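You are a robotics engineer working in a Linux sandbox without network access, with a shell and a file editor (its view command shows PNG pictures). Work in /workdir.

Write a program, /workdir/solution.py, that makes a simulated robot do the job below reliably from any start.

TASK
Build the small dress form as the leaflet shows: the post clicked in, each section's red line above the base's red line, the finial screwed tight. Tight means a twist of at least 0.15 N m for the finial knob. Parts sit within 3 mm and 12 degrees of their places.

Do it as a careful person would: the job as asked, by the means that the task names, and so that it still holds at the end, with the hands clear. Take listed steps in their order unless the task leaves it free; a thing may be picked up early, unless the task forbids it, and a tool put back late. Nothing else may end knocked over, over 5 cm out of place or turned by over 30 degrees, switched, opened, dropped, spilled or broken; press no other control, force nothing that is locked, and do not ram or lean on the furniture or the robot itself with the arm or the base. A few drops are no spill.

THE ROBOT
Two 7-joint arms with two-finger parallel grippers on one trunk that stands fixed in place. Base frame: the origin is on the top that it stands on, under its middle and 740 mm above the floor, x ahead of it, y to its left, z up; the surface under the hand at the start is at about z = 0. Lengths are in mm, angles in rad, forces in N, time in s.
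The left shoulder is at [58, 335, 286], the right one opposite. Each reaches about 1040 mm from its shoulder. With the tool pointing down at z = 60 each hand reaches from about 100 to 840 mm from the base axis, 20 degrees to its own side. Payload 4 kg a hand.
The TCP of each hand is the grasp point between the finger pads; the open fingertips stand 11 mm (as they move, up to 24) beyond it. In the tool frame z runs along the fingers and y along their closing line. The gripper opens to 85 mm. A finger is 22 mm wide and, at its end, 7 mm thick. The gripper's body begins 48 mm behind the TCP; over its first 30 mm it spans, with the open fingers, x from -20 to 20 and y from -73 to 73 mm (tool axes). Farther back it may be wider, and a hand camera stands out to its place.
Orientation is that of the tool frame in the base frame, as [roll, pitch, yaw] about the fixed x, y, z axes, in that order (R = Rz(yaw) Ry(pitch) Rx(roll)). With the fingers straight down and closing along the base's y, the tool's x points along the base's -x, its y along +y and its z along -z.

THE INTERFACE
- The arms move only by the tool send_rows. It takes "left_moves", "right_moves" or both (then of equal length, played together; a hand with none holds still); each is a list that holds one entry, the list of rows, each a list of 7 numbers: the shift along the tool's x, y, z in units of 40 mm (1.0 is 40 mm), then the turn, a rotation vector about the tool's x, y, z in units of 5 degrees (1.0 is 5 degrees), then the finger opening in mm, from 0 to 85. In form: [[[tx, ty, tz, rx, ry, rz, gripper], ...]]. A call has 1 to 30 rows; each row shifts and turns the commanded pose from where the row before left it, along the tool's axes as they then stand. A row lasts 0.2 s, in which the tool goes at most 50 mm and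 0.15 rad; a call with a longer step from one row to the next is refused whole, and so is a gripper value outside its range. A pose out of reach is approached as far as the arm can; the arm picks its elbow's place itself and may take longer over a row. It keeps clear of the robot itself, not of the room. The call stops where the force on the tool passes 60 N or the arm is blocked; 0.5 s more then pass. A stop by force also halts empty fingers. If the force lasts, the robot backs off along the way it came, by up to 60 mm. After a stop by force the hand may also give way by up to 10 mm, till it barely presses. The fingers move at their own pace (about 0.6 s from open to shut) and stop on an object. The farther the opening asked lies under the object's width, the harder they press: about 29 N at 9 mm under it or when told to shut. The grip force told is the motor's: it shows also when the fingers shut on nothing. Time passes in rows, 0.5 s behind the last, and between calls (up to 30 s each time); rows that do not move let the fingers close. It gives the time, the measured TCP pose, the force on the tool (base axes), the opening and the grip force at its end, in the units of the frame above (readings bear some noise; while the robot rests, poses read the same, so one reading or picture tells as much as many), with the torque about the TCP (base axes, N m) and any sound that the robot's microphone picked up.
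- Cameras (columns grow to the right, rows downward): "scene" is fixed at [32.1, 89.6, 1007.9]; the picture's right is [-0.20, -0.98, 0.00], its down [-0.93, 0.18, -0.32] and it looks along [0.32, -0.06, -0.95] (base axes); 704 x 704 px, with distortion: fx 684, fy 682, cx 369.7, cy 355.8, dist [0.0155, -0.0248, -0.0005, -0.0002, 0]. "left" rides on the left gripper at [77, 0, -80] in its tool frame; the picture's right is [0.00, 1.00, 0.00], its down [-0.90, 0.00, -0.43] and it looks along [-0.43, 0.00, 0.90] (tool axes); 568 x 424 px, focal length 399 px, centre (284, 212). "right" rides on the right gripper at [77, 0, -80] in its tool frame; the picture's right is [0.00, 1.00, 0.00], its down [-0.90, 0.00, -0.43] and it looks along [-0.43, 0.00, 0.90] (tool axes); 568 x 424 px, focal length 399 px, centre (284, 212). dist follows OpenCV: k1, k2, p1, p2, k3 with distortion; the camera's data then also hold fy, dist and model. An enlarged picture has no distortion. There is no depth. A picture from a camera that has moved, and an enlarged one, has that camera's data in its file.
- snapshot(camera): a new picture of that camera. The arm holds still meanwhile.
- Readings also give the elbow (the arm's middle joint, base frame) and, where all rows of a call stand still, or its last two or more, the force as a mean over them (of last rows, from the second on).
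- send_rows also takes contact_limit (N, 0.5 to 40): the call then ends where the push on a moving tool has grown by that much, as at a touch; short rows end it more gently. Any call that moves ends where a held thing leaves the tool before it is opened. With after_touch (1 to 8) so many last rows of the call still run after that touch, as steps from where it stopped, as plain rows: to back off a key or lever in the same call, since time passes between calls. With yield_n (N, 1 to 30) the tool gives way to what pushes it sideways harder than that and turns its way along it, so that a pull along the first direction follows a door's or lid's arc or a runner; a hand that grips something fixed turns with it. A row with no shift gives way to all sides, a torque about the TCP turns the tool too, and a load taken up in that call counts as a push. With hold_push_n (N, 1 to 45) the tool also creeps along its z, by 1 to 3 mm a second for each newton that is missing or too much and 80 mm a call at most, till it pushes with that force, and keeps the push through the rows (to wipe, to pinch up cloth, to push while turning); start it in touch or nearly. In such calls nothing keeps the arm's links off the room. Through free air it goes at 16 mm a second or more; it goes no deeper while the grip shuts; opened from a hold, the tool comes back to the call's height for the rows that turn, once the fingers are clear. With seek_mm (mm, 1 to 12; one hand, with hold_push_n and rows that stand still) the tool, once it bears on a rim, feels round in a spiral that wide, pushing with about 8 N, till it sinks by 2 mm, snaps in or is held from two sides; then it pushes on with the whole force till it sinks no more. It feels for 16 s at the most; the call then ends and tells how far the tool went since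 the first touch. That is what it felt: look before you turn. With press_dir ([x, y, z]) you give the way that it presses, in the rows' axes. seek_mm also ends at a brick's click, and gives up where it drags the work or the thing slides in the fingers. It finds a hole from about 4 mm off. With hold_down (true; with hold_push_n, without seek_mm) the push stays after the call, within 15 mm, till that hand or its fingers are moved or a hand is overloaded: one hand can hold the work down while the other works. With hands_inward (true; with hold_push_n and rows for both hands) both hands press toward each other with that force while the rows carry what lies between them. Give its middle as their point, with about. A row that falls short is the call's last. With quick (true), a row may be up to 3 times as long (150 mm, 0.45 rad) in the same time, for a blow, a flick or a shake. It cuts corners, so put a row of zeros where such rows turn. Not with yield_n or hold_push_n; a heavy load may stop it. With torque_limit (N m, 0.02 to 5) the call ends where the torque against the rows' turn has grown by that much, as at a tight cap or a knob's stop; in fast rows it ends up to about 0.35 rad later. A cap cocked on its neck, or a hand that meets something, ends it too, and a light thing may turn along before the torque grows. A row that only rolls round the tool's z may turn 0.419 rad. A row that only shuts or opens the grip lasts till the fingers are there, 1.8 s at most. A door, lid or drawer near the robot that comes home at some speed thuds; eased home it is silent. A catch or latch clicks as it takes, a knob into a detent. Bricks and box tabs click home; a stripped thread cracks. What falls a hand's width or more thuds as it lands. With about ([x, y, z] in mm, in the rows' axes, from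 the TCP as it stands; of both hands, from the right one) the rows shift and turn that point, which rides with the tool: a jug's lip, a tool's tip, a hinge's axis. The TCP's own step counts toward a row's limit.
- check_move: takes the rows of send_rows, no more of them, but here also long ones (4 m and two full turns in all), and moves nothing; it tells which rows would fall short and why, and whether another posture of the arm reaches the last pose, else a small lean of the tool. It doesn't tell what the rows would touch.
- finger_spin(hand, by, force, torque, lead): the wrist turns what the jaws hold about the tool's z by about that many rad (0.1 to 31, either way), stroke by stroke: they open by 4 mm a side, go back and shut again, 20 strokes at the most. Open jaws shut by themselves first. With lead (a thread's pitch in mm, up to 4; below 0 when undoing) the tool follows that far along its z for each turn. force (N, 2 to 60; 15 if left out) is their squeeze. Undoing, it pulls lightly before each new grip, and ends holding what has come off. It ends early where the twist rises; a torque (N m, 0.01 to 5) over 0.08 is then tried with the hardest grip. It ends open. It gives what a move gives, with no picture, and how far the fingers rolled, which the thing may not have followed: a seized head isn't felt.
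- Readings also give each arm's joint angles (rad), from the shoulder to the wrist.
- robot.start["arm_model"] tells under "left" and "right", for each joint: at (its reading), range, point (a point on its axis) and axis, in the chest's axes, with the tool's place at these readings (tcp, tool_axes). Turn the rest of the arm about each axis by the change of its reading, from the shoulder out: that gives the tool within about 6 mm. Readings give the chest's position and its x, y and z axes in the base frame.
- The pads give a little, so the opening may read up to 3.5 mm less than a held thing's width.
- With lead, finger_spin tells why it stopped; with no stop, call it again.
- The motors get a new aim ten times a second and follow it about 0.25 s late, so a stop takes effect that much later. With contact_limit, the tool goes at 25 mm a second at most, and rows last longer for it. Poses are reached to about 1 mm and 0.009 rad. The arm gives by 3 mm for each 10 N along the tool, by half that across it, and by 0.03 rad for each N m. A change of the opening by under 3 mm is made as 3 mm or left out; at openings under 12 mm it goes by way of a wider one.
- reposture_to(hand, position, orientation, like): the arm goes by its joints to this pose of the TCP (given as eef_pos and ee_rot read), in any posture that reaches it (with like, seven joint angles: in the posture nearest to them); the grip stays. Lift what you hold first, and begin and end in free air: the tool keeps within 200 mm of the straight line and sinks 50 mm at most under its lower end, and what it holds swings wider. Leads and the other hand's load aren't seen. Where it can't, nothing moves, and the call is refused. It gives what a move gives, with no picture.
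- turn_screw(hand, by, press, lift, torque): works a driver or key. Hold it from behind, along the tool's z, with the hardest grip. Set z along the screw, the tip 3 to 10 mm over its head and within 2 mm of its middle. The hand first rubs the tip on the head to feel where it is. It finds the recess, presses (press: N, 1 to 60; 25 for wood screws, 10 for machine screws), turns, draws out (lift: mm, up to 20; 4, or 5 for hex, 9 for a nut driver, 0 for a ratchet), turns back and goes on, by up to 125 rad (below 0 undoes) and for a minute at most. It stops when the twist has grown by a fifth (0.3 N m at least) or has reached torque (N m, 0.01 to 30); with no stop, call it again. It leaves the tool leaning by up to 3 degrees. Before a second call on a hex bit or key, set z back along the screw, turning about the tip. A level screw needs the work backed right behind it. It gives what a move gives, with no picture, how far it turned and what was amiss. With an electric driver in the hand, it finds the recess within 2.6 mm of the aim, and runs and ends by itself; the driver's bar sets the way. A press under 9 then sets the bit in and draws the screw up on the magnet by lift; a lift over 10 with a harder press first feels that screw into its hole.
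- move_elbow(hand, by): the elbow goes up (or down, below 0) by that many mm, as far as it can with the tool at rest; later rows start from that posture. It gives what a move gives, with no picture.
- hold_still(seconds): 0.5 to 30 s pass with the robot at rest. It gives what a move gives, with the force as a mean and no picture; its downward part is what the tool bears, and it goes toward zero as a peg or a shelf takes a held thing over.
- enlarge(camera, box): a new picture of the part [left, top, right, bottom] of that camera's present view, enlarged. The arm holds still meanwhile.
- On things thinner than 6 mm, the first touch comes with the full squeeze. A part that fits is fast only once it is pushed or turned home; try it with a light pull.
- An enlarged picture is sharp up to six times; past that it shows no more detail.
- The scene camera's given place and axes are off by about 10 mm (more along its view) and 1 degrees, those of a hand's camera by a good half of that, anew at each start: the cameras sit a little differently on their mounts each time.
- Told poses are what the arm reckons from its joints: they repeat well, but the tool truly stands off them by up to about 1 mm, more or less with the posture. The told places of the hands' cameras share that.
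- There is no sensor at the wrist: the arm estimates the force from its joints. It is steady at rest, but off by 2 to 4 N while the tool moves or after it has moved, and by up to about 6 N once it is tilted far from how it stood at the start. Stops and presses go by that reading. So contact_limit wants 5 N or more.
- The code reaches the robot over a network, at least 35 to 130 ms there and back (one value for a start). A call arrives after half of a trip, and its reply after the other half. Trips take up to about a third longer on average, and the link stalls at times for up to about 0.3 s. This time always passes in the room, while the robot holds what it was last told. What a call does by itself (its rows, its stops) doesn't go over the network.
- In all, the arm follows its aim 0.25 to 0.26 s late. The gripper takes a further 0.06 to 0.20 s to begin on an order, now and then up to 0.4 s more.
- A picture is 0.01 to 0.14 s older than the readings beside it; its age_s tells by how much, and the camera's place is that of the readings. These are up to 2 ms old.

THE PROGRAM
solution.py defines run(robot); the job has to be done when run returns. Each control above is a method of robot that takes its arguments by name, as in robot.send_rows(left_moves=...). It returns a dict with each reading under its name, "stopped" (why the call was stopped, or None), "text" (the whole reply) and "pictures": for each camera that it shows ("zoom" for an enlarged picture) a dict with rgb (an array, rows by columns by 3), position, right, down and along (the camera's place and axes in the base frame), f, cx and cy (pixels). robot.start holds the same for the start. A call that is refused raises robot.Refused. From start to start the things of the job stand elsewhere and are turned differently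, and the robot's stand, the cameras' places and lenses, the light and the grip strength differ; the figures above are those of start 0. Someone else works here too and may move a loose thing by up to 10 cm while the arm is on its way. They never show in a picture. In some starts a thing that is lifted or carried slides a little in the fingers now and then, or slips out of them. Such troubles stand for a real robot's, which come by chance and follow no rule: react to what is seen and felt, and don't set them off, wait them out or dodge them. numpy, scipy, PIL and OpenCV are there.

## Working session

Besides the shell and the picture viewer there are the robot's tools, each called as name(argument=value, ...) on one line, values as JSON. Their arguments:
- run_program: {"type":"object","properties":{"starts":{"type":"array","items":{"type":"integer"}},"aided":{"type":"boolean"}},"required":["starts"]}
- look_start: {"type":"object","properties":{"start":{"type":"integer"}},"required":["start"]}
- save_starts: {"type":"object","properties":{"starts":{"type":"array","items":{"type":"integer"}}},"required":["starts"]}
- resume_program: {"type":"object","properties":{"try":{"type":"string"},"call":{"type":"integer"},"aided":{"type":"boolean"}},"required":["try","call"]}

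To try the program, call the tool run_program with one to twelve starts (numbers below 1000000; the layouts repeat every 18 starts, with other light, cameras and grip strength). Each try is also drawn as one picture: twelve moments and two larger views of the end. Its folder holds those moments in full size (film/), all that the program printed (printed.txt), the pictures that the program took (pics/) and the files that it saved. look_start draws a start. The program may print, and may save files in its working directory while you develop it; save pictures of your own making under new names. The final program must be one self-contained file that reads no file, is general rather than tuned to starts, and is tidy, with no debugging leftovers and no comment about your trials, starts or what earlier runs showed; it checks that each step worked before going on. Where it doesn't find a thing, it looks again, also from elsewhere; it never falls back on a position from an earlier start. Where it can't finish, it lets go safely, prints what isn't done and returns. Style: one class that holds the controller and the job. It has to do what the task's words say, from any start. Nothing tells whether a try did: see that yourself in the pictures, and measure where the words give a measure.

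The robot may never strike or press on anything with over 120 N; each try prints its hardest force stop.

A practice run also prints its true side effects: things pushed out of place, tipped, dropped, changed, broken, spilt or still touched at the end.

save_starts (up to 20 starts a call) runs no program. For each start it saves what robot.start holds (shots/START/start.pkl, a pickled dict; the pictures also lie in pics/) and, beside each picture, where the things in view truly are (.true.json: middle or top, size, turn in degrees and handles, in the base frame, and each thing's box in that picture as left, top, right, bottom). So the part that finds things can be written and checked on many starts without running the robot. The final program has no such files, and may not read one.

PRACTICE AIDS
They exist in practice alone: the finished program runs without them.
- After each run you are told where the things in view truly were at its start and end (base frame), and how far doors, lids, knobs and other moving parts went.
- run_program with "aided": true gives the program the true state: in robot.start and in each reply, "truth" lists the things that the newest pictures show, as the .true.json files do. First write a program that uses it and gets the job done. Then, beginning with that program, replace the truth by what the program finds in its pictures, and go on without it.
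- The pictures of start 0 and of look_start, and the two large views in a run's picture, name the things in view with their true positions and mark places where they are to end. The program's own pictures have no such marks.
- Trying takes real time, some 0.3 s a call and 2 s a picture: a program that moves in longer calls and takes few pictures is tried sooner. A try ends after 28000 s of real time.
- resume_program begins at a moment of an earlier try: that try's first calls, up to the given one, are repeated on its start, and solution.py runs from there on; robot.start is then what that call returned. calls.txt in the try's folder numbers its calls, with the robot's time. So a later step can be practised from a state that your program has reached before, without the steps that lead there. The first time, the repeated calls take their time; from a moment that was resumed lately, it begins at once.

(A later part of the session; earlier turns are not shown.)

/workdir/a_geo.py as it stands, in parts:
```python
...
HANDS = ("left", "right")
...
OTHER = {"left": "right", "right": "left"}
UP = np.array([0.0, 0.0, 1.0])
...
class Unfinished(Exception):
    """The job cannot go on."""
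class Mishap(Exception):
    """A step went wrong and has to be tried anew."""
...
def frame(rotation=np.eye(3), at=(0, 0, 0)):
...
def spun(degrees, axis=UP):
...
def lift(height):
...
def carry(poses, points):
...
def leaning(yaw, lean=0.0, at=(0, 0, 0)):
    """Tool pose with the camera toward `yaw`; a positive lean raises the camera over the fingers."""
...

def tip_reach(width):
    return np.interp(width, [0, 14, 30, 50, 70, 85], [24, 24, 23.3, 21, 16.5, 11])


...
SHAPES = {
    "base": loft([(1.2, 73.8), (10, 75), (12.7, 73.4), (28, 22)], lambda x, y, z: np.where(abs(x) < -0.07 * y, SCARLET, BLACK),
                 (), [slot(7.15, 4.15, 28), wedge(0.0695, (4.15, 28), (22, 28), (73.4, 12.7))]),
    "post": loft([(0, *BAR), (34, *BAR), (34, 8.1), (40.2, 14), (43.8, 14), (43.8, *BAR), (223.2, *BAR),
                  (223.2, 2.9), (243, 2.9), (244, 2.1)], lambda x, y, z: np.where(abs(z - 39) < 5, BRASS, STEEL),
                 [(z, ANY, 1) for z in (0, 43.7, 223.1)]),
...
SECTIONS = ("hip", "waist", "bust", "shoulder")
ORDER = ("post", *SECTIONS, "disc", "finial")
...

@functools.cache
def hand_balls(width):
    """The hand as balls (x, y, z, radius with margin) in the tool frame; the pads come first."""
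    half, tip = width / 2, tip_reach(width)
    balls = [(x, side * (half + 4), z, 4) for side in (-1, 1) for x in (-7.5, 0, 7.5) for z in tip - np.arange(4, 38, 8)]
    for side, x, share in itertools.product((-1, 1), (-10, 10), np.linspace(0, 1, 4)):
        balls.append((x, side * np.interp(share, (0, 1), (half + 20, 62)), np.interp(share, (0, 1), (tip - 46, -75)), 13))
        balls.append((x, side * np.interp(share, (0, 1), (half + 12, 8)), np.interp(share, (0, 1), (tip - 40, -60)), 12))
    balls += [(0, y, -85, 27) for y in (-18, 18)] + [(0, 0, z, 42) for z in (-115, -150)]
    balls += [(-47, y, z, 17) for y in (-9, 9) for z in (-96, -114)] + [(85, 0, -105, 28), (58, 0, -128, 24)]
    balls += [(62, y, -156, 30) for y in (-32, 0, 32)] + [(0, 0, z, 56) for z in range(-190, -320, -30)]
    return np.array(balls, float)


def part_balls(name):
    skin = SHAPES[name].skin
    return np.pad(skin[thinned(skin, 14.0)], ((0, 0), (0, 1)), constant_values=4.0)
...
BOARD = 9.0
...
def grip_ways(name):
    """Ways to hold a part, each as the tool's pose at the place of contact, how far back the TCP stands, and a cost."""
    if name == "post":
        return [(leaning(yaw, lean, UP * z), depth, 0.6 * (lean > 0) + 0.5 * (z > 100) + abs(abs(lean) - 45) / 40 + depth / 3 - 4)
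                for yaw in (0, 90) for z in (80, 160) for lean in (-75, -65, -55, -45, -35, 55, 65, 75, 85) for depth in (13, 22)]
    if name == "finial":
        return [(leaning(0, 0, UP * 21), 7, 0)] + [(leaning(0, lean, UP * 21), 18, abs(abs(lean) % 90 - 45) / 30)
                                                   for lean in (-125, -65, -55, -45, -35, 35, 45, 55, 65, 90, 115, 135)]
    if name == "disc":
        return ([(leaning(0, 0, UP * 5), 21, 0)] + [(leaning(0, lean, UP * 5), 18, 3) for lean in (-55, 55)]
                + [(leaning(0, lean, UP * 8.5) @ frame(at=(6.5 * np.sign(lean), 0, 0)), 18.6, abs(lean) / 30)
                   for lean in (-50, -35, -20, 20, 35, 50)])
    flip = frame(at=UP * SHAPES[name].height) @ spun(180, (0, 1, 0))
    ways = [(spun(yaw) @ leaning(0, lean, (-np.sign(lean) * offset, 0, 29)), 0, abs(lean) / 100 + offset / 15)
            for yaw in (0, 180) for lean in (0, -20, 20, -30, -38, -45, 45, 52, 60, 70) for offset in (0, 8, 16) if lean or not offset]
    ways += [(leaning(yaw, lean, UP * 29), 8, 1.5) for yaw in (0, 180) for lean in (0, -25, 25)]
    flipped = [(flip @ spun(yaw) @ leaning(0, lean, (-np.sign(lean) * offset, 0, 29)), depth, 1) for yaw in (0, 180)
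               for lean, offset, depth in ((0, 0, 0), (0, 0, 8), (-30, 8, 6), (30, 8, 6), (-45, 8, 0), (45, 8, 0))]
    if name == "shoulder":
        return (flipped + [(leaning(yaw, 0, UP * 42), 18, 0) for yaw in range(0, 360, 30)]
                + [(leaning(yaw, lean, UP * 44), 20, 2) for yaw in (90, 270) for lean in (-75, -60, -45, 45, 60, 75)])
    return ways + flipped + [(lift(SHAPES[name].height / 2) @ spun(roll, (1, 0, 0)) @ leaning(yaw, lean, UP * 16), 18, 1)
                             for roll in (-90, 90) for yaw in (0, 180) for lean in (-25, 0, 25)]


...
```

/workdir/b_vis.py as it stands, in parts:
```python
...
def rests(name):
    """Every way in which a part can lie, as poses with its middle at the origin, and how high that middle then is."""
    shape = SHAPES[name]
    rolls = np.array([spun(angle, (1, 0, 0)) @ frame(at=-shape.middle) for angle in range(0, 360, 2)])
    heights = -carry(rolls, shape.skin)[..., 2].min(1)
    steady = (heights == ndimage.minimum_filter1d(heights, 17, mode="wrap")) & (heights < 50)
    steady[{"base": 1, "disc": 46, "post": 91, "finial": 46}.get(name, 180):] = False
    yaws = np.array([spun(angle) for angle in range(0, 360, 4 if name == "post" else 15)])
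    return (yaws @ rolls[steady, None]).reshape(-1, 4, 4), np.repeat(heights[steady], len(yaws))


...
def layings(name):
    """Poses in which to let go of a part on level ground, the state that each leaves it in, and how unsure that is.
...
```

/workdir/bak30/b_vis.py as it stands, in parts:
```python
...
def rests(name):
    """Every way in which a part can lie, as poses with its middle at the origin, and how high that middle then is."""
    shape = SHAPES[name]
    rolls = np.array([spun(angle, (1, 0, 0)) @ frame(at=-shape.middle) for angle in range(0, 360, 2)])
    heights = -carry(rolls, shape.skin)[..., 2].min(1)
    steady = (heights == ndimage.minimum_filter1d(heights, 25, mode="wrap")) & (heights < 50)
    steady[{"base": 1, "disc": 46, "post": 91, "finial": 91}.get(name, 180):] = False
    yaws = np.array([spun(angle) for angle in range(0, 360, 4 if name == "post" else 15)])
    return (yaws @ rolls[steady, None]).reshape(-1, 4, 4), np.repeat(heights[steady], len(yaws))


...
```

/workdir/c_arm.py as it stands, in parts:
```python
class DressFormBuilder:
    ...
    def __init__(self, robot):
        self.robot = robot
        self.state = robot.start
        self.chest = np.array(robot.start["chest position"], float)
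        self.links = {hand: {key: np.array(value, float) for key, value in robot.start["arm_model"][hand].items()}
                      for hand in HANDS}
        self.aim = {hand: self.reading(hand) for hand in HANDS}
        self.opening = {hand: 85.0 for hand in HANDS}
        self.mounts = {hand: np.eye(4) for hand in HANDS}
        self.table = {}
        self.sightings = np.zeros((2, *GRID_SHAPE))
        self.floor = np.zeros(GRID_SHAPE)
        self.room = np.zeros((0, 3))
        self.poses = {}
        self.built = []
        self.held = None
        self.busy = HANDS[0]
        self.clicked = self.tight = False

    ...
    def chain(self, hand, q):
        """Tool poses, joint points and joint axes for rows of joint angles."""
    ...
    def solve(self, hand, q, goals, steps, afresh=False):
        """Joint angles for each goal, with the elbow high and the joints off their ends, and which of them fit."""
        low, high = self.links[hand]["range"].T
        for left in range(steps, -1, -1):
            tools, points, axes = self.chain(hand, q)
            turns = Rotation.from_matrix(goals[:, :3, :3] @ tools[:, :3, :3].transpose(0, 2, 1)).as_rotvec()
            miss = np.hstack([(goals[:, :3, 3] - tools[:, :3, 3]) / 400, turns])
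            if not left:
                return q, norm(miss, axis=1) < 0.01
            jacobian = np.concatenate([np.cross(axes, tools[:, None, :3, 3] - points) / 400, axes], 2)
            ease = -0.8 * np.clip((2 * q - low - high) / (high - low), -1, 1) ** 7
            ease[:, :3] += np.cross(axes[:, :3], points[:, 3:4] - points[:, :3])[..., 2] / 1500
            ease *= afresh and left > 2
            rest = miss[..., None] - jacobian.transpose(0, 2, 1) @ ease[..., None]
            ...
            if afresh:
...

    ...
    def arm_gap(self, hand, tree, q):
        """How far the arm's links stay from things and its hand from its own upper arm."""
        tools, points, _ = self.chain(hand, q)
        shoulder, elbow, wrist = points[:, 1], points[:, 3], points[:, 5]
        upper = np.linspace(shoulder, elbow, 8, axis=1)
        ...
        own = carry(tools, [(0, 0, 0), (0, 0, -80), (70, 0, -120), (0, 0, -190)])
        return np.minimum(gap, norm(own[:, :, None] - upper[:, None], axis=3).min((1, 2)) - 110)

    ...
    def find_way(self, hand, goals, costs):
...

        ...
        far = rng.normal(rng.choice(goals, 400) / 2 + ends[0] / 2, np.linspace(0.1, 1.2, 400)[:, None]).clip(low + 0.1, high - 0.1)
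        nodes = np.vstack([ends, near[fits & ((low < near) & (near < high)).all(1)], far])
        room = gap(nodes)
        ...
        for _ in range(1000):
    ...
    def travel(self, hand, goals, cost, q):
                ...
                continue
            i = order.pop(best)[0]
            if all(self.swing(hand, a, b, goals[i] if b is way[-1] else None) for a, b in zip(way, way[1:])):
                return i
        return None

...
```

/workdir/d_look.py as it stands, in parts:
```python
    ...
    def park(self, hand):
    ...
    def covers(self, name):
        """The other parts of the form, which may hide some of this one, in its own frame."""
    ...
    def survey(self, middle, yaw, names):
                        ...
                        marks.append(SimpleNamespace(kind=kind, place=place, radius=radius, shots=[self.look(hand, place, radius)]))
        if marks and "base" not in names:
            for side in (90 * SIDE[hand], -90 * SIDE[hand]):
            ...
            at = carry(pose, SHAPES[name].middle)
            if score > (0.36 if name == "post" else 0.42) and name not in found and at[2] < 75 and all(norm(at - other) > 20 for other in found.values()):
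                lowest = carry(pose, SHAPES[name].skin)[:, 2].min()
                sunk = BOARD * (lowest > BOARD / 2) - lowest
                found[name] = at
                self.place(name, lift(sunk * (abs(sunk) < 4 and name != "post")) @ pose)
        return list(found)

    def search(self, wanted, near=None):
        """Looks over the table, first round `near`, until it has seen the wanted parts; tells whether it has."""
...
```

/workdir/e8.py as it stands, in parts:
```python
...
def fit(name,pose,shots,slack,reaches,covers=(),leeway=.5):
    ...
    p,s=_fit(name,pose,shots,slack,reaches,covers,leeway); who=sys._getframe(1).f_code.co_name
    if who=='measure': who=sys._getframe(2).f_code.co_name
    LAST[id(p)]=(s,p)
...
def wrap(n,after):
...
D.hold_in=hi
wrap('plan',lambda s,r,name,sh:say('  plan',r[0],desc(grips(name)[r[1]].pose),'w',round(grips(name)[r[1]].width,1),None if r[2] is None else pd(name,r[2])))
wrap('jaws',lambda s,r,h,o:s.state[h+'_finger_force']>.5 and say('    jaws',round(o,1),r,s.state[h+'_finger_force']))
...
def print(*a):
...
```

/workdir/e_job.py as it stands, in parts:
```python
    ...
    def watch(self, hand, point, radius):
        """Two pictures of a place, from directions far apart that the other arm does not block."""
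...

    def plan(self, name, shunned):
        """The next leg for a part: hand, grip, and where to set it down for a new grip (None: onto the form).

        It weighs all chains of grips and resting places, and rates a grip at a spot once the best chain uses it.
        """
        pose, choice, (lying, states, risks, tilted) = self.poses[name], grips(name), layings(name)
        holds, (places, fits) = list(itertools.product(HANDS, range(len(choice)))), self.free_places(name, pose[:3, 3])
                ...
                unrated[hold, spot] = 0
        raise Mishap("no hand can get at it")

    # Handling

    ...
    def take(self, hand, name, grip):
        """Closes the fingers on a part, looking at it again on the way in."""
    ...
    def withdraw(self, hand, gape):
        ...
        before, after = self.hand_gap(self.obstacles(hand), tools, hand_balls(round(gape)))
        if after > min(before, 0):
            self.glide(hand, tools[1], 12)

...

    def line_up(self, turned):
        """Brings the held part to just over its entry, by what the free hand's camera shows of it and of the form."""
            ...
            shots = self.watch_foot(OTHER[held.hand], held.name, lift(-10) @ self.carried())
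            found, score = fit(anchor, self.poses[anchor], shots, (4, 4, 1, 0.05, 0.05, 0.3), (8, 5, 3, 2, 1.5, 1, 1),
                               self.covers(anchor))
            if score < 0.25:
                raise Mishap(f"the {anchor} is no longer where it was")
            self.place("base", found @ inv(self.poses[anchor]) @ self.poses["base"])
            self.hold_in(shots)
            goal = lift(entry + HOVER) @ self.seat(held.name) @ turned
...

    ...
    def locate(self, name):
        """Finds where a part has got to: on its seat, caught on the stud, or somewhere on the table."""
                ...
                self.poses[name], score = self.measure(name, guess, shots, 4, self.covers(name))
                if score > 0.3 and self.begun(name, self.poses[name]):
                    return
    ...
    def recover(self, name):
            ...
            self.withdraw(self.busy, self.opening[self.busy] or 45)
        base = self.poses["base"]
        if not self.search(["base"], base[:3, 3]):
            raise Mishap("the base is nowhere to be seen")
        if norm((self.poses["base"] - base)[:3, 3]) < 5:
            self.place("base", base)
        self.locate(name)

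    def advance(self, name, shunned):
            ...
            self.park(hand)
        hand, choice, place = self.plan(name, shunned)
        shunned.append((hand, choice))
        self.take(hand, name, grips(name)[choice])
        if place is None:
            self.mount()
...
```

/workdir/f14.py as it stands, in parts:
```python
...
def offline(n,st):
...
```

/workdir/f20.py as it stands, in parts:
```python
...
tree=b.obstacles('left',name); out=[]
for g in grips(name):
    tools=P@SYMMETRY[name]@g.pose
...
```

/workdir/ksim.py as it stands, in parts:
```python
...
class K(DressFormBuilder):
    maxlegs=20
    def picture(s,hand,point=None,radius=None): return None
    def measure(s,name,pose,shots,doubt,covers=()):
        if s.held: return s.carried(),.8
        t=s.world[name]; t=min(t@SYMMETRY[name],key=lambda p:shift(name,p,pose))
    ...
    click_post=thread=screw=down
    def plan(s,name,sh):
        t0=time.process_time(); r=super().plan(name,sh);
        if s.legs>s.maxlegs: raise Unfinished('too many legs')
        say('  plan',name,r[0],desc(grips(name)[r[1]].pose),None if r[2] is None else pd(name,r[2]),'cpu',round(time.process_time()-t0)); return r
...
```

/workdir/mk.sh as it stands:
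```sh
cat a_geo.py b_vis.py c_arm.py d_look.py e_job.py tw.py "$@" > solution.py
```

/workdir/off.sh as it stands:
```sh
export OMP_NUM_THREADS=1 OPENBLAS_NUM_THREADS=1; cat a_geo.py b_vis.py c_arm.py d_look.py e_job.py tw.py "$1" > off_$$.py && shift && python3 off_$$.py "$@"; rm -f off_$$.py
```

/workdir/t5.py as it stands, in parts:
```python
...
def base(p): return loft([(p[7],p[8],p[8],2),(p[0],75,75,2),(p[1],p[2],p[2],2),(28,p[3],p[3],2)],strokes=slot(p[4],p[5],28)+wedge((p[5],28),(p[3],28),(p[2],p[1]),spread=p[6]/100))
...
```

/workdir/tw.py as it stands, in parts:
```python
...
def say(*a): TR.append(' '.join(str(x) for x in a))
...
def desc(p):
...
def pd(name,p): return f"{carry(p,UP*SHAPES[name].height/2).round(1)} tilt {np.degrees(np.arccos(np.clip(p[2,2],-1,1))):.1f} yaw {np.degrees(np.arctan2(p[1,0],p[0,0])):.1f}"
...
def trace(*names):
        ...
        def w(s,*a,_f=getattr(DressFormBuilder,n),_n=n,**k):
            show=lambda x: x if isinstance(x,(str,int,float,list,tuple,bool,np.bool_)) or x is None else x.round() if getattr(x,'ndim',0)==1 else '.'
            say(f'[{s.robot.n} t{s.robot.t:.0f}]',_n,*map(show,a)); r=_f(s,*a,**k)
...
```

View /workdir/v/t.png

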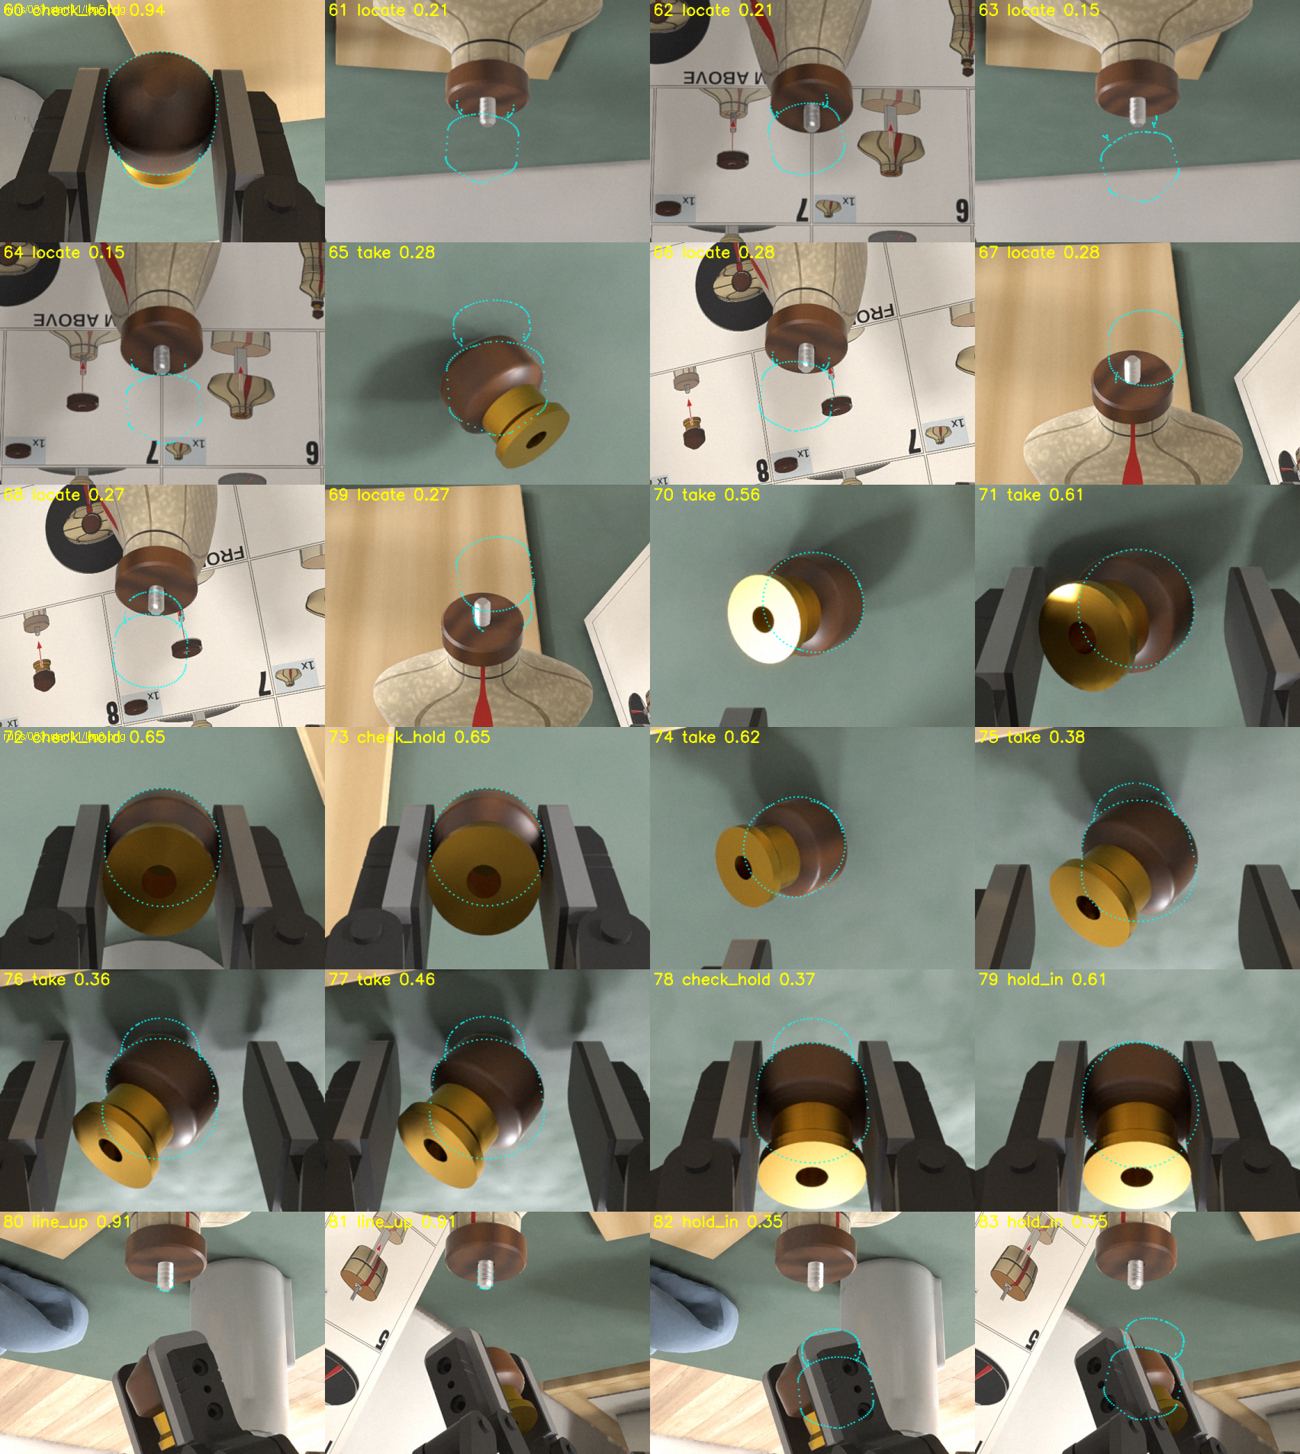

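```bash
cd /workdir && sed -n '/install post/,/install hip/p' runs/033_start8/trace.txt | grep -v "^ [23]\. \|-> \|locate post 2\|refused\|survey\|rec base" | cut -c1-150 | head -90
```

```text
[78 t151] install post
  plan left y90 L85 [ -0. -13.  81.] w 13.6 None
[80 t160] take left post .
    fit 0 take post 2 0.76 [-0.87 -2.38  2.04 -0.13  0.67  3.89] [ 297.  -192.3   29.1] tilt 90.2 yaw 179.6
    fit 1 take post 4 0.72 [ 0.03  0.25 -0.21 -0.11  0.04  0.49] [ 297.1 -192.2   28.9] tilt 90.1 yaw 179.6
    jaws 0 14.8 39.0
    fit 2 check_hold post 1 0.00 [ 0. -0. -0.  0.  0. -0.] [ 297.9 -190.9   88.5] tilt 90.1 yaw 179.5
    fit 3 hold_in post 1 0.72 [ -0.01   9.93  -1.35 -11.14   0.11  -0.11] [ 299.8 -189.2   75.9] tilt 101.2 yaw 179.4
[96 t186] bring . 38.0
PRINT post: the way on is barred; trying again
[96 t186] recover post
[96 t186] put_back
[96 t186] bring . 60 [0. 3. 3. 3. 3. 3. 3. 3. 3. 3. 3. 3. 3. 3. 3. 3. 3. 3. 3. 3. 3. 3. 3. 3. 3. 3. 3. 3. 3. 3. 3. 3. 3. 3. 3. 3. 3. 3. 3.]
[97 t188] set_down .
     ! 98 191.3 send_rows ['stopped in row 11 (left hand): contact']
    steer True [297.85 -70.16  34.23] [0. 0. 0.] [-0.5, 0.8, 2.7]
     ! 103 199.4 send_rows ['stopped in row 9 (left hand): contact']
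    steer False [297.85 -70.16  24.23] [ 0.5 -0.5  2.1] [-0.3, 0.9, 0.5]
    release [298.37 -70.61  26.32] [-0.3, 0.9, 0.5]
[105 t202] search ['base'] [215.  55.   0.]
[109 t209] locate post
[116 t228] search ['post'] [298. -70.  29.]
    rec post 3 0.57 [ 296.6 -191.6   26.6] tilt 90.0 yaw -0.1
  plan left y90 L85 [ -0. -13.  81.] w 13.6 None
[128 t253] take left post .
    fit 8 take post 2 0.78 [-1.22 -1.25  0.87 -0.15  0.64  3.97] [ 297.5 -192.5   27.9] tilt 90.3 yaw 179.3
    fit 9 take post 4 0.74 [-0.03 -0.06  0.02 -0.03 -0.   -0.45] [ 297.6 -192.7   28.5] tilt 90.1 yaw 179.3
    jaws 0 14.8 38.7
    fit 10 check_hold post 1 0.00 [-0.  0.  0.  0. -0. -0.] [ 297.5 -193.6   88.4] tilt 90.2 yaw 179.5
    fit 11 hold_in post 1 0.72 [  0.03   9.5   -1.86 -11.36   0.23  -0.1 ] [ 299.4 -191.4   76.3] tilt 101.4 yaw 179.2
[144 t277] bring . 38.0
PRINT post: the way on is barred; trying again
[144 t277] recover post
[144 t277] put_back
[144 t277] bring . 60 [0. 3. 3. 3. 3. 3. 3. 3. 3. 3. 3. 3. 3. 3. 3. 3. 3. 3. 3. 3. 3. 3. 3. 3. 3. 3. 3. 3. 3. 3. 3. 3. 3. 3. 3. 3. 3. 3. 3.]
[145 t279] set_down .
     ! 146 282.5 send_rows ['stopped in row 12 (left hand): contact']
    steer True [298.97 -70.72  33.62] [0. 0. 0.] [-0.9, 1.4, 3.8]
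     ! 151 290.5 send_rows ['stopped in row 8 (left hand): contact']
    steer False [298.97 -70.72  23.62] [ 1.3 -0.8  2.8] [-0.8, 1.2, -0.1]
    release [300.27 -71.5   26.44] [-0.8, 1.2, -0.1]
[153 t294] search ['base'] [215.  55.   0.]
[157 t300] locate post
[164 t319] search ['post'] [299. -71.  29.]
    rec post 3 0.59 [ 296.  -193.2   27.9] tilt 90.4 yaw -179.5
PRINT post: no hand can get at it; trying again
[180 t358] recover post
[182 t367] search ['base'] [215.  55.   0.]
[186 t373] locate post
[193 t393] search ['post'] [296. -71.  29.]
    rec post 3 0.55 [ 295.9 -193.3   26. ] tilt 91.3 yaw -1.8
  plan right y0 L-65 [20.  0. 89.] w 7.7 None
[209 t431] take right post .
    fit 20 take post 2 0.49 [ 2.7   2.77  0.45 -0.43 -0.62 -5.86] [ 295.1 -193.9   29.8] tilt 91.5 yaw -2.4
    fit 21 take post 4 0.50 [-0.1  -0.02 -0.02 -0.12  0.69  0.1 ] [ 295.7 -193.9   31. ] tilt 90.2 yaw -0.2
    jaws 0 8.0 39.0
    fit 22 check_hold post 1 0.84 [-1.7  -0.65 -0.41  0.49  0.14 -0.85] [ 294.5 -192.7   89.1] tilt 90.3 yaw -0.0
[225 t458] bring . 38.0
    way right 2 None None 9.5
    way right 2 None None 8.5
PRINT post: the way on is barred; trying again
[225 t458] recover post
[225 t458] put_back
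[225 t458] bring . 60 [0.]
[226 t477] set_down .
    steer True [295.68 -71.92  36.34] [ 0. -0. -0.] [-0.3, 0.0, -4.1]
     ! 228 482.6 send_rows ['stopped in row 9 (right hand): contact']
     ! 230 485.3 send_rows ['stopped in row 6 (right hand): contact']
    steer False [295.68 -71.92  26.34] [ 0. -0.  6.] [0.6, -0.1, -3.3]
    release [295.68 -71.92  32.3 ] [0.6, -0.1, -3.3]
[232 t488] search ['base'] [215.  55.   0.]
[238 t502] locate post
[242 t511] search ['post'] [296. -72.  31.]
    rec post 3 0.43 [ 298.1 -229.    12.6] tilt 94.5 yaw 0.7
PRINT post: no hand can get at it; trying again
[260 t558] recover post
[262 t567] search ['base'] [215.  55.   0.]
[266 t577] locate post
[270 t586] search ['post'] [ 296. -107.   22.]
    rec post 3 0.58 [ 297.6 -193.8   29.1] tilt 89.6 yaw 1.3
  plan right y0 L-45 [16.  0. 96.] w 7.7 None
[298 t648] take right post .
    fit 31 take post 2 0.44 [-2.22  0.98 -1.6  -1.48 -0.56  8.23] [ 295.1 -192.2   27.9] tilt 89.4 yaw 0.5
    fit 32 take post 4 0.46 [ 0.05  0.09  0.45 -0.23 -0.4   0.  ] [ 294.9 -193.    27.8] tilt 89.7 yaw -1.0
    jaws 0 8.0 38.7
    fit 33 check_hold post 1 0.93 [-0.19 -1.03 -0.03  0.64 -0.19 -1.88] [ 295.7 -192.4   86.3] tilt 90.2 yaw -1.5
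[314 t675] bring . 38.0
[317 t688] line_up .
    fit 34 line_up base 2 0.79 [-0.1  -0.26  0.7  -0.01  0.    0.04] [215.2  55.3  14.7] tilt 0.0 yaw 165.2
    fit 36 hold_in post 2 0.69 [ 1.53 -0.49  1.06  0.09 -0.26 -0.35] [216.4  54.2 171.1] tilt 0.3 yaw -15.2
```

```bash
cd /workdir && sh off.sh f20.py 8 033 post | cut -c1-150 | head -12
```

```text
[ 296.5 -190.2   26.7] tilt 89.9 yaw 0.3
dress form leaflet [514.0, 76.0, 133.0] [420.0, 193.0, 265.0] -89.0
post parts board [252.0, -190.0, 14.0] [280.0, 200.0, 27.0] -90.0
torso parts board [256.0, 329.0, 5.0] [270.0, 220.0, 9.0] -94.0
30.5 y-90 L-5 [ 294. -150.   48.] y90 L85 [ -0. -22.  82.] [ 7.5  20.   19.07  4.  ] [ 283. -190.   25.] 0.4 1.7 0.4 2.6
29.2 y90 L15 [ 294. -154.   48.] y90 L-75 [ 0. 21. 86.] [ -7.5  -20.    11.07   4.  ] [ 283. -190.   25.] 0.9 inf 0.9 inf
29.2 y-90 L-15 [ 294. -154.   48.] y90 L75 [ -0. -21.  86.] [ 7.5  20.   11.07  4.  ] [ 283. -190.   25.] 0.5 inf 0.5 inf
29.0 y-90 L-5 [ 295. -149.   40.] y90 L85 [ -0. -13.  81.] [ 7.5  20.   11.07  4.  ] [ 283. -190.   25.] 0.4 1.7 0.4 2.9
27.3 y90 L15 [ 295. -234.   48.] y90 L-75 [  0.  21. 166.] [-7.5  20.   11.07  4.  ] [ 311. -268.   28.] 2.7 inf 1.3 inf
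27.3 y-90 L-15 [ 295. -234.   48.] y90 L75 [ -0. -21. 166.] [  7.5  -20.    11.07   4.  ] [ 311. -268.   28.] 2.5 inf 1.0 inf
27.0 y-90 L-5 [ 295. -230.   49.] y90 L85 [ -0. -22. 162.] [ -7.5  -20.    19.07   4.  ] [ 310. -190.   28.] 0.6 inf 0.6 inf
26.2 y-90 L-5 [ 296. -229.   40.] y90 L85 [ -0. -13. 161.] [-7.5  20.   19.07  4.  ] [ 283. -190.   15.] 0.6 inf 0.6 inf
```

View /workdir/v/m.png

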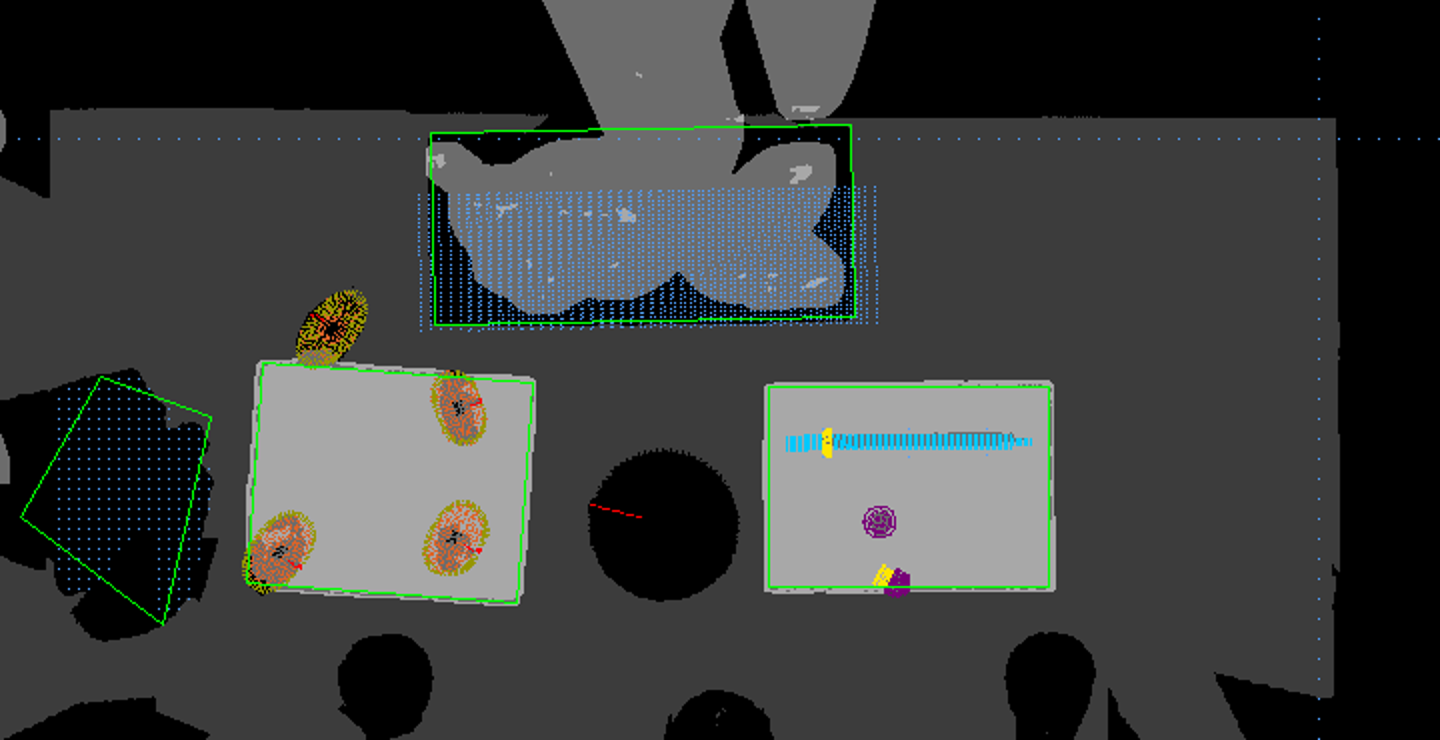

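```bash
cd /workdir && mkdir -p bak33 && cp a_geo.py b_vis.py c_arm.py d_look.py e_job.py bak33/ && grep -h "fit .* \(line_up\|take\|hold_in\|check_hold\) " runs/033_start*/trace.txt | awk '{print $3"_"$4"_"$5,$6}' | sort | awk '{a[$1]=a[$1]" "$2} END{for(k in a) print k,a[k]}' | sort | cut -c1-130
python3 - <<'EOF'
import re
def sub(f,a,b):
    s=open(f).read(); assert s.count(a)==1,(f,a,s.count(a)); open(f,'w').write(s.replace(a,b))
# singular postures
sub('c_arm.py','''        """How far the arm's links stay from things and its hand from its own upper arm."""
        tools, points, _ = self.chain(hand, q)
''','''        """How far the links stay from things and the hand from its own upper arm.

        Near a singular posture, where the arm misjudges the force on the tool, the gap counts as small too.
        """
        tools, points, axes = self.chain(hand, q)
        jacobian = leverage(tools, points, axes)
        freedom = np.sqrt(np.abs(np.linalg.eigvalsh(jacobian.transpose(0, 2, 1) @ jacobian)[:, 0]))
''')
sub('c_arm.py','''        return np.minimum(gap, norm(own[:, :, None] - upper[:, None], axis=3).min((1, 2)) - 110)''',
'''        return np.min([gap, norm(own[:, :, None] - upper[:, None], axis=3).min((1, 2)) - 110, 1000 * freedom - 50], 0)''')
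sub('c_arm.py','''            jacobian = np.concatenate([np.cross(axes, tools[:, None, :3, 3] - points) / 400, axes], 2)
''','''            jacobian = leverage(tools, points, axes)
''')
sub('a_geo.py','''def tip_reach(width):''','''def leverage(tools, points, axes):
    """How each joint shifts the tool (in units of 400 mm) and turns it."""
    return np.concatenate([np.cross(axes, tools[:, None, :3, 3] - points) / 400, axes], 2)


def tip_reach(width):''')
# trail
sub('c_arm.py','''        self.mounts = {hand''','''        self.trail = {hand: [] for hand in HANDS}
        self.mounts = {hand''')
sub('c_arm.py','''        nodes = np.vstack([ends, near[fits & ((low < near) & (near < high)).all(1)], far])''',
'''        nodes = np.vstack([ends, *self.trail[hand][-16:], near[fits & ((low < near) & (near < high)).all(1)], far])''')
sub('c_arm.py','''            i = order.pop(best)[0]
''','''            i = order.pop(best)[0]
            self.trail[hand] += way
''')
# finial on its head
sub('b_vis.py','''{"base": 1, "disc": 46, "post": 91, "finial": 46}''','''{"base": 1, "disc": 46, "post": 91, "finial": 91}''')
# grips
sub('a_geo.py','''    return ways + flipped + [(lift(SHAPES[name].height / 2) @ spun(roll, (1, 0, 0)) @ leaning(yaw, lean, UP * 16), 18, 1)
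                             for roll in (-90, 90) for yaw in (0, 180) for lean in (-25, 0, 25)]''',
'''    lengthwise = [(side @ leaning(yaw, lean, UP * (height - 6)), 13 if name == "hip" else 8, 3)
                  for side in (np.eye(4), flip) for yaw in (90, 270) for lean in (-20, 0, 20)]
    by_the_ends = [(lift(height / 2) @ spun(roll, (1, 0, 0)) @ leaning(yaw, lean, UP * 16), 18, 1)
                   for roll in (-90, 90) for yaw in (0, 180) for lean in (-25, 0, 25)]
    return ways + flipped + lengthwise + by_the_ends''')
sub('a_geo.py','''    flip = frame(at=UP * SHAPES[name].height) @ spun(180, (0, 1, 0))''','''    height = SHAPES[name].height
    flip = lift(height) @ spun(180, (0, 1, 0))''')
s=open('a_geo.py').read(); s=s[:s.index('@functools.cache\ndef grips')]+'''@functools.cache
def grips(name, spare):
    """The ways in which the hand fits round a part, centred on what lies between its pads, opened by `spare` more."""
    shape, found = SHAPES[name], []
    tree = cKDTree(shape.skin)
    for contact, depth, cost in grip_ways(name):
        x, y, z = carry(inv(contact @ lift(-depth)), shape.points.reshape(-1, 3)).T
        width = 50
        for _ in range(2):
            between = y[(np.abs(x) < 11) & (z > -16) & (z < min(21.5, tip_reach(width) + 1))]
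            width = np.ptp(between)
        pose, balls = contact @ frame(at=(0, between.min() + width / 2, -depth)), hand_balls(round(width))[30:]
        if width < (81.5 if cost == 3 else 62) and (tree.query(carry(pose, balls[:, :3]))[0] > balls[:, 3] - 2).all():
            found.append(SimpleNamespace(pose=pose, width=width, gape=min(85, width + spare), cost=cost))
    return found
'''; open('a_geo.py','w').write(s)
EOF
cat > f22.py <<'EOF'
for n in ORDER:
    G=grips(n,24); print(n,len(G),len(grip_ways(n)),[(desc(g.pose),round(g.width,1)) for g in G if g.width>58 or g.cost==3])
t,h=rests('finial'); print(np.degrees(np.arccos(t[::24,2,2])),h[::24])
EOF
sh off.sh f22.py
```

```text
check_hold_bust_1  0.76 0.77 0.77 0.79 0.79 0.79 0.83
check_hold_disc_1  0.74 0.77 0.90 0.91 0.94 0.96 0.97
check_hold_finial_1  0.37 0.65 0.65 0.73 0.81 0.83 0.84 0.87 0.90 0.91 0.91 0.92 0.92 0.92 0.93 0.93 0.93 0.93 0.93 0.93 0.94 0.94
check_hold_hip_1  0.70 0.71 0.73 0.74 0.74 0.75 0.76 0.76 0.79 0.80 0.81 0.81 0.82 0.83 0.84 0.84
check_hold_post_1  0.00 0.00 0.69 0.72 0.75 0.82 0.84 0.85 0.87 0.91 0.93
check_hold_shoulder_1  0.43 0.44 0.51 0.52 0.52 0.52 0.55
check_hold_waist_1  0.57 0.58 0.68 0.69 0.70 0.71 0.72 0.73 0.73 0.75 0.77 0.78 0.83
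hold_in_bust_2  0.36 0.41 0.45 0.47 0.50 0.53 0.57
hold_in_disc_2  0.59 0.60 0.61 0.64 0.67 0.67 0.68
hold_in_finial_1  0.61
hold_in_finial_2  0.34 0.35 0.41 0.57 0.57 0.58 0.64 0.66 0.67 0.69 0.71
hold_in_hip_2  0.45 0.46 0.46 0.46 0.48 0.48 0.49 0.50
hold_in_post_1  0.72 0.72
hold_in_post_2  0.53 0.58 0.61 0.63 0.63 0.66 0.69 0.69 0.72 0.75
hold_in_shoulder_2  0.37 0.38 0.39 0.40 0.41 0.41 0.42
hold_in_waist_2  0.37 0.39 0.40 0.41 0.48 0.48 0.57
line_up_base_2  0.55 0.63 0.68 0.75 0.78 0.79 0.80 0.82 0.83 0.83
line_up_post_2  0.52 0.55 0.56 0.59 0.59 0.60 0.61 0.62 0.62 0.64 0.64 0.64 0.65 0.65 0.66 0.66 0.66 0.67 0.67 0.67 0.67 0.68 0.70
take_bust_2  0.68 0.74 0.75 0.75 0.77 0.78 0.87
take_bust_4  0.72 0.74 0.75 0.75 0.76 0.78 0.87
take_disc_2  0.80 0.83 0.87 0.89 0.89 0.92 0.94
take_disc_4  0.75 0.80 0.83 0.89 0.90 0.92 0.92
take_finial_1  0.03 0.12 0.36 0.38 0.39
take_finial_2  0.28 0.55 0.56 0.62 0.71 0.80 0.83 0.85 0.87 0.87 0.88 0.88 0.89 0.89 0.89 0.89 0.90 0.90 0.90 0.90 0.91 0.91 0.93
take_finial_4  0.43 0.46 0.61 0.71 0.82 0.85 0.85 0.86 0.87 0.87 0.87 0.87 0.87 0.87 0.88 0.88 0.88 0.89 0.89 0.91
take_hip_2  0.75 0.79 0.79 0.80 0.82 0.82 0.82 0.83 0.83 0.85 0.85 0.86
take_hip_4  0.64 0.77 0.79 0.80 0.80 0.83 0.83 0.83 0.83 0.84 0.84 0.86
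take_post_2  0.44 0.49 0.67 0.69 0.70 0.71 0.71 0.73 0.76 0.76 0.78
take_post_4  0.46 0.50 0.69 0.71 0.71 0.71 0.72 0.73 0.73 0.74 0.78
take_shoulder_2  0.59 0.63 0.66 0.67 0.69 0.70 0.73
take_shoulder_4  0.62 0.64 0.67 0.69 0.71 0.72 0.74
take_waist_2  0.63 0.72 0.75 0.75 0.76 0.77 0.78 0.79 0.79 0.80
take_waist_4  0.65 0.71 0.76 0.76 0.77 0.77 0.78 0.79 0.80 0.80
post 72 72 []
hip 82 98 [('y90 L-20 [-0.  4. 51.]', np.float64(80.4)), ('y90 L0 [-0.  0. 52.]', np.float64(80.2)), ('y90 L20 [-0. -4. 51.]', np.float64(80.2)), ('y-90 L-20 [ 0. -4. 51.]', np.float64(80.2)), ('y-90 L0 [ 0. -0. 52.]', np.float64(80.2)), ('y-90 L20 [ 0.  4. 51.]', np.float64(80.4))]
waist 98 98 [('y90 L-20 [-0.  3. 47.]', np.float64(66.8)), ('y90 L0 [-0.  0. 47.]', np.float64(66.8)), ('y90 L20 [-0. -3. 47.]', np.float64(66.8)), ('y-90 L-20 [ 0. -3. 47.]', np.float64(66.8)), ('y-90 L0 [ 0. -0. 47.]', np.float64(66.8)), ('y-90 L20 [ 0.  3. 47.]', np.float64(66.8)), ('y-90 L160 [-0.  3. -2.]', np.float64(76.8)), ('y-90 L-180 [-0. -0. -2.]', np.float64(76.8)), ('y-90 L-160 [ 0. -3. -2.]', np.float64(76.8)), ('y90 L160 [-0. -3. -2.]', np.float64(76.8)), ('y90 L180 [-0. -0. -2.]', np.float64(76.8)), ('y90 L-160 [-0.  3. -2.]', np.float64(76.8))]
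bust 90 98 [('y90 L-20 [-0.  3. 44.]', np.float64(78.8)), ('y90 L0 [-0.  0. 44.]', np.float64(78.8)), ('y90 L20 [-0. -3. 44.]', np.float64(78.8)), ('y-90 L-20 [ 0. -3. 44.]', np.float64(78.8)), ('y-90 L0 [ 0. -0. 44.]', np.float64(78.8)), ('y-90 L20 [ 0.  3. 44.]', np.float64(78.8)), ('y-90 L160 [-0.  3. -2.]', np.float64(73.1)), ('y-90 L-180 [-0. -0. -2.]', np.float64(72.5)), ('y-90 L-160 [-0. -3. -2.]', np.float64(73.2)), ('y90 L160 [-0. -3. -2.]', np.float64(73.2)), ('y90 L180 [-0. -0. -2.]', np.float64(72.5)), ('y90 L-160 [-0.  3. -2.]', np.float64(73.1))]
shoulder 36 36 []
disc 9 9 [('y0 L-55 [15.  0. 15.]', np.float64(32.0)), ('y0 L55 [-15.   0.  15.]', np.float64(32.0))]
finial 13 13 []
[  0.  82. 142. 180.] [15.38 13.23 17.07 18.62]
```

```bash
cd /workdir && cat > sub.py <<'EOF'
def sub(f,a,b):
    s=open(f).read(); assert s.count(a)==1,(f,a,s.count(a)); open(f,'w').write(s.replace(a,b))
EOF
python3 - <<'EOF'
from sub import sub
sub('a_geo.py','width < (81.5 if cost == 3 else 62) and','width < 81.5 and')
sub('e_job.py','''    def plan(self, name, shunned):
        """The next leg for a part: hand, grip, and where to set it down for a new grip (None: onto the form).
''','''    def plan(self, name, choice, shunned):
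        """The next leg for a part, if any: hand, grip, and where to set it down for a new grip (None: onto the form).
''')
sub('e_job.py','''pose, choice, (lying, states, risks, tilted) = self.poses[name], grips(name), layings(name)''','''pose, (lying, states, risks, tilted) = self.poses[name], layings(name)''')
sub('e_job.py','''        raise Mishap("no hand can get at it")

    # Handling''','''        return None

    # Handling''')
sub('e_job.py','''        hand, choice, place = self.plan(name, shunned)
        shunned.append((hand, choice))
        self.take(hand, name, grips(name)[choice])
''','''        for spare in (24 if name in SECTIONS else 18, 9):
            leg = self.plan(name, grips(name, spare), shunned)
            if leg:
                break
        else:
            raise Mishap("no hand can get at it")
        hand, choice, place = leg
        shunned.append((hand, choice))
        self.take(hand, name, grips(name, spare)[choice])
''')
sub('e_job.py','''            found, score = fit(anchor, self.poses[anchor], shots, (4, 4, 1, 0.05, 0.05, 0.3), (8, 5, 3, 2, 1.5, 1, 1),
                               self.covers(anchor))
            if score < 0.25:
                raise Mishap(f"the {anchor} is no longer where it was")
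            self.place("base", found @ inv(self.poses[anchor]) @ self.poses["base"])
''','''            if not self.follow_form(anchor, shots):
                raise Mishap(f"the {anchor} is no longer where it was")
''')
sub('e_job.py','''    def line_up(self, turned):''','''    def follow_form(self, anchor, shots):
        """Corrects the form's place by pictures of its base or its post; tells whether it stands about where it did."""
        pose = self.poses[anchor]
        found, score = fit(anchor, pose, shots, (4, 4, 1, 0.05, 0.05, 0.3), (8, 5, 3, 2, 1.5, 1, 1), self.covers(anchor))
        if score > 0.35:
            self.place("base", found @ inv(pose) @ self.poses["base"])
        return score > 0.35

    def line_up(self, turned):''')
sub('e_job.py','''        base = self.poses["base"]
        if not self.search(["base"], base[:3, 3]):
            raise Mishap("the base is nowhere to be seen")
        if norm((self.poses["base"] - base)[:3, 3]) < 5:
            self.place("base", base)
        self.locate(name)
''','''        self.park(OTHER[self.busy])
        middle = carry(self.poses["base"], 20 * UP)
        if not (self.follow_form("base", self.watch(self.busy, middle, 90)) or self.search(["base"], middle)):
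            raise Mishap("the base is nowhere to be seen")
        self.locate(name)
''')
sub('e_job.py','''                if score > 0.3 and self.begun''','''                if score > (0.33 if name in SECTIONS else 0.48) and self.begun''')
sub('e_job.py','''        if after > min(before, 0):''','''        if before < 60 and after > min(before, 0):''')
sub('d_look.py','''        if marks and "base" not in names:''','''        if marks and (self.built or "base" not in names):''')
sub('d_look.py','''            if score > (0.36 if name == "post" else 0.42) and name not in found and at[2] < 75 and all(norm(at - other) > 20 for other in found.values()):
                lowest = carry(pose, SHAPES[name].skin)[:, 2].min()
                sunk = BOARD * (lowest > BOARD / 2) - lowest
                found[name] = at
                self.place(name, lift(sunk * (abs(sunk) < 4 and name != "post")) @ pose)
''','''            if (score > (0.36 if name == "post" else 0.42) and name not in found and at[2] < 75
                    and all(norm(at - other) > 20 for other in found.values())):
                found[name] = at
                self.place(name, bedded(name, pose))
''')
open('b_vis.py','a').write('''

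def bedded(name, pose):
    """A pose as seen from afar, corrected by how things rest: on the table or a board, and the post on a flat."""
    if name == "post":
        return pose @ spun((np.degrees(np.arctan2(pose[2, 1], pose[2, 0])) + 45) % 90 - 45)
    lowest = carry(pose, SHAPES[name].skin)[:, 2].min()
    sunk = BOARD * (lowest > BOARD / 2) - lowest
    return lift(sunk * (abs(sunk) < 4)) @ pose

''')
sub('e8.py',"""wrap('plan',lambda s,r,name,sh:say('  plan',r[0],desc(grips(name)[r[1]].pose),'w',round(grips(name)[r[1]].width,1),None if r[2] is None else pd(name,r[2])))""",
"""wrap('plan',lambda s,r,name,ch,sh:say('  plan',r[0],desc(ch[r[1]].pose),'w',round(ch[r[1]].width,1),round(ch[r[1]].gape),None if r[2] is None else pd(name,r[2])) if r else say('  no plan'))""")
sub('e8.py',"""    if who=='measure': who""","""    if who in('measure','follow_form'): who""")
sub('ksim.py',"""    def plan(s,name,sh):
        t0=time.process_time(); r=super().plan(name,sh);
""","""    def plan(s,name,ch,sh):
        t0=time.process_time(); r=super().plan(name,ch,sh)
        if not r:
            if ch[0].gape-ch[0].width<10: raise Unfinished('no plan')
            return r
""")
sub('ksim.py',"desc(grips(name)[r[1]].pose)","desc(ch[r[1]].pose),round(ch[r[1]].gape-ch[r[1]].width)")
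sub('g4.py','grips(name)','grips(name,9)'); sub('f20.py','grips(name)','grips(name,9)')
sub('tw.py',"""x.round() if getattr(x,'ndim',0)==1 else""","""x.round() if getattr(x,'ndim',0)==1 and len(x)<8 else""")
EOF
cat > f23.py <<'EOF'
exec(open('f14.py').read().split("b=offline")[0])
for a in (-20,10,50,100,170): p=spun(30)@spun(90,(1,0,0))@spun(a); print(bedded('post',p)[2,:3])
b=offline(7,'runs/033_start7/state_waist.pkl')
for sp in (24,9):
    t=time.process_time(); G=grips('waist',sp); r=b.plan('waist',G,[]); print(r and (r[0],desc(G[r[1]].pose),r[2] is not None and pd('waist',r[2])),time.process_time()-t)
EOF
sh off.sh f23.py; (sh off.sh g3.py 0 70 2 > v/ga.txt 2>&1 &) ; (sh off.sh g3.py 1 70 2 > v/gb.txt 2>&1 &)
```

```text
[-0.  1.  0.]
[0. 1. 0.]
[ 1. -0.  0.]
[1. 0. 0.]
[ 0. -1.  0.]
('left', 'y90 L-20 [-0.  3. 47.]', '[364.  204.   31.5] tilt 0.0 yaw -120.0') 6.342115989
('left', 'y90 L-20 [-0.  3. 47.]', '[364.  204.   31.5] tilt 0.0 yaw -120.0') 5.3800049770000005
```

```bash
cd /workdir && sh mk.sh e8.py && python3 -c "import ast;ast.parse(open('solution.py').read())"
```

```text
(no output)
```

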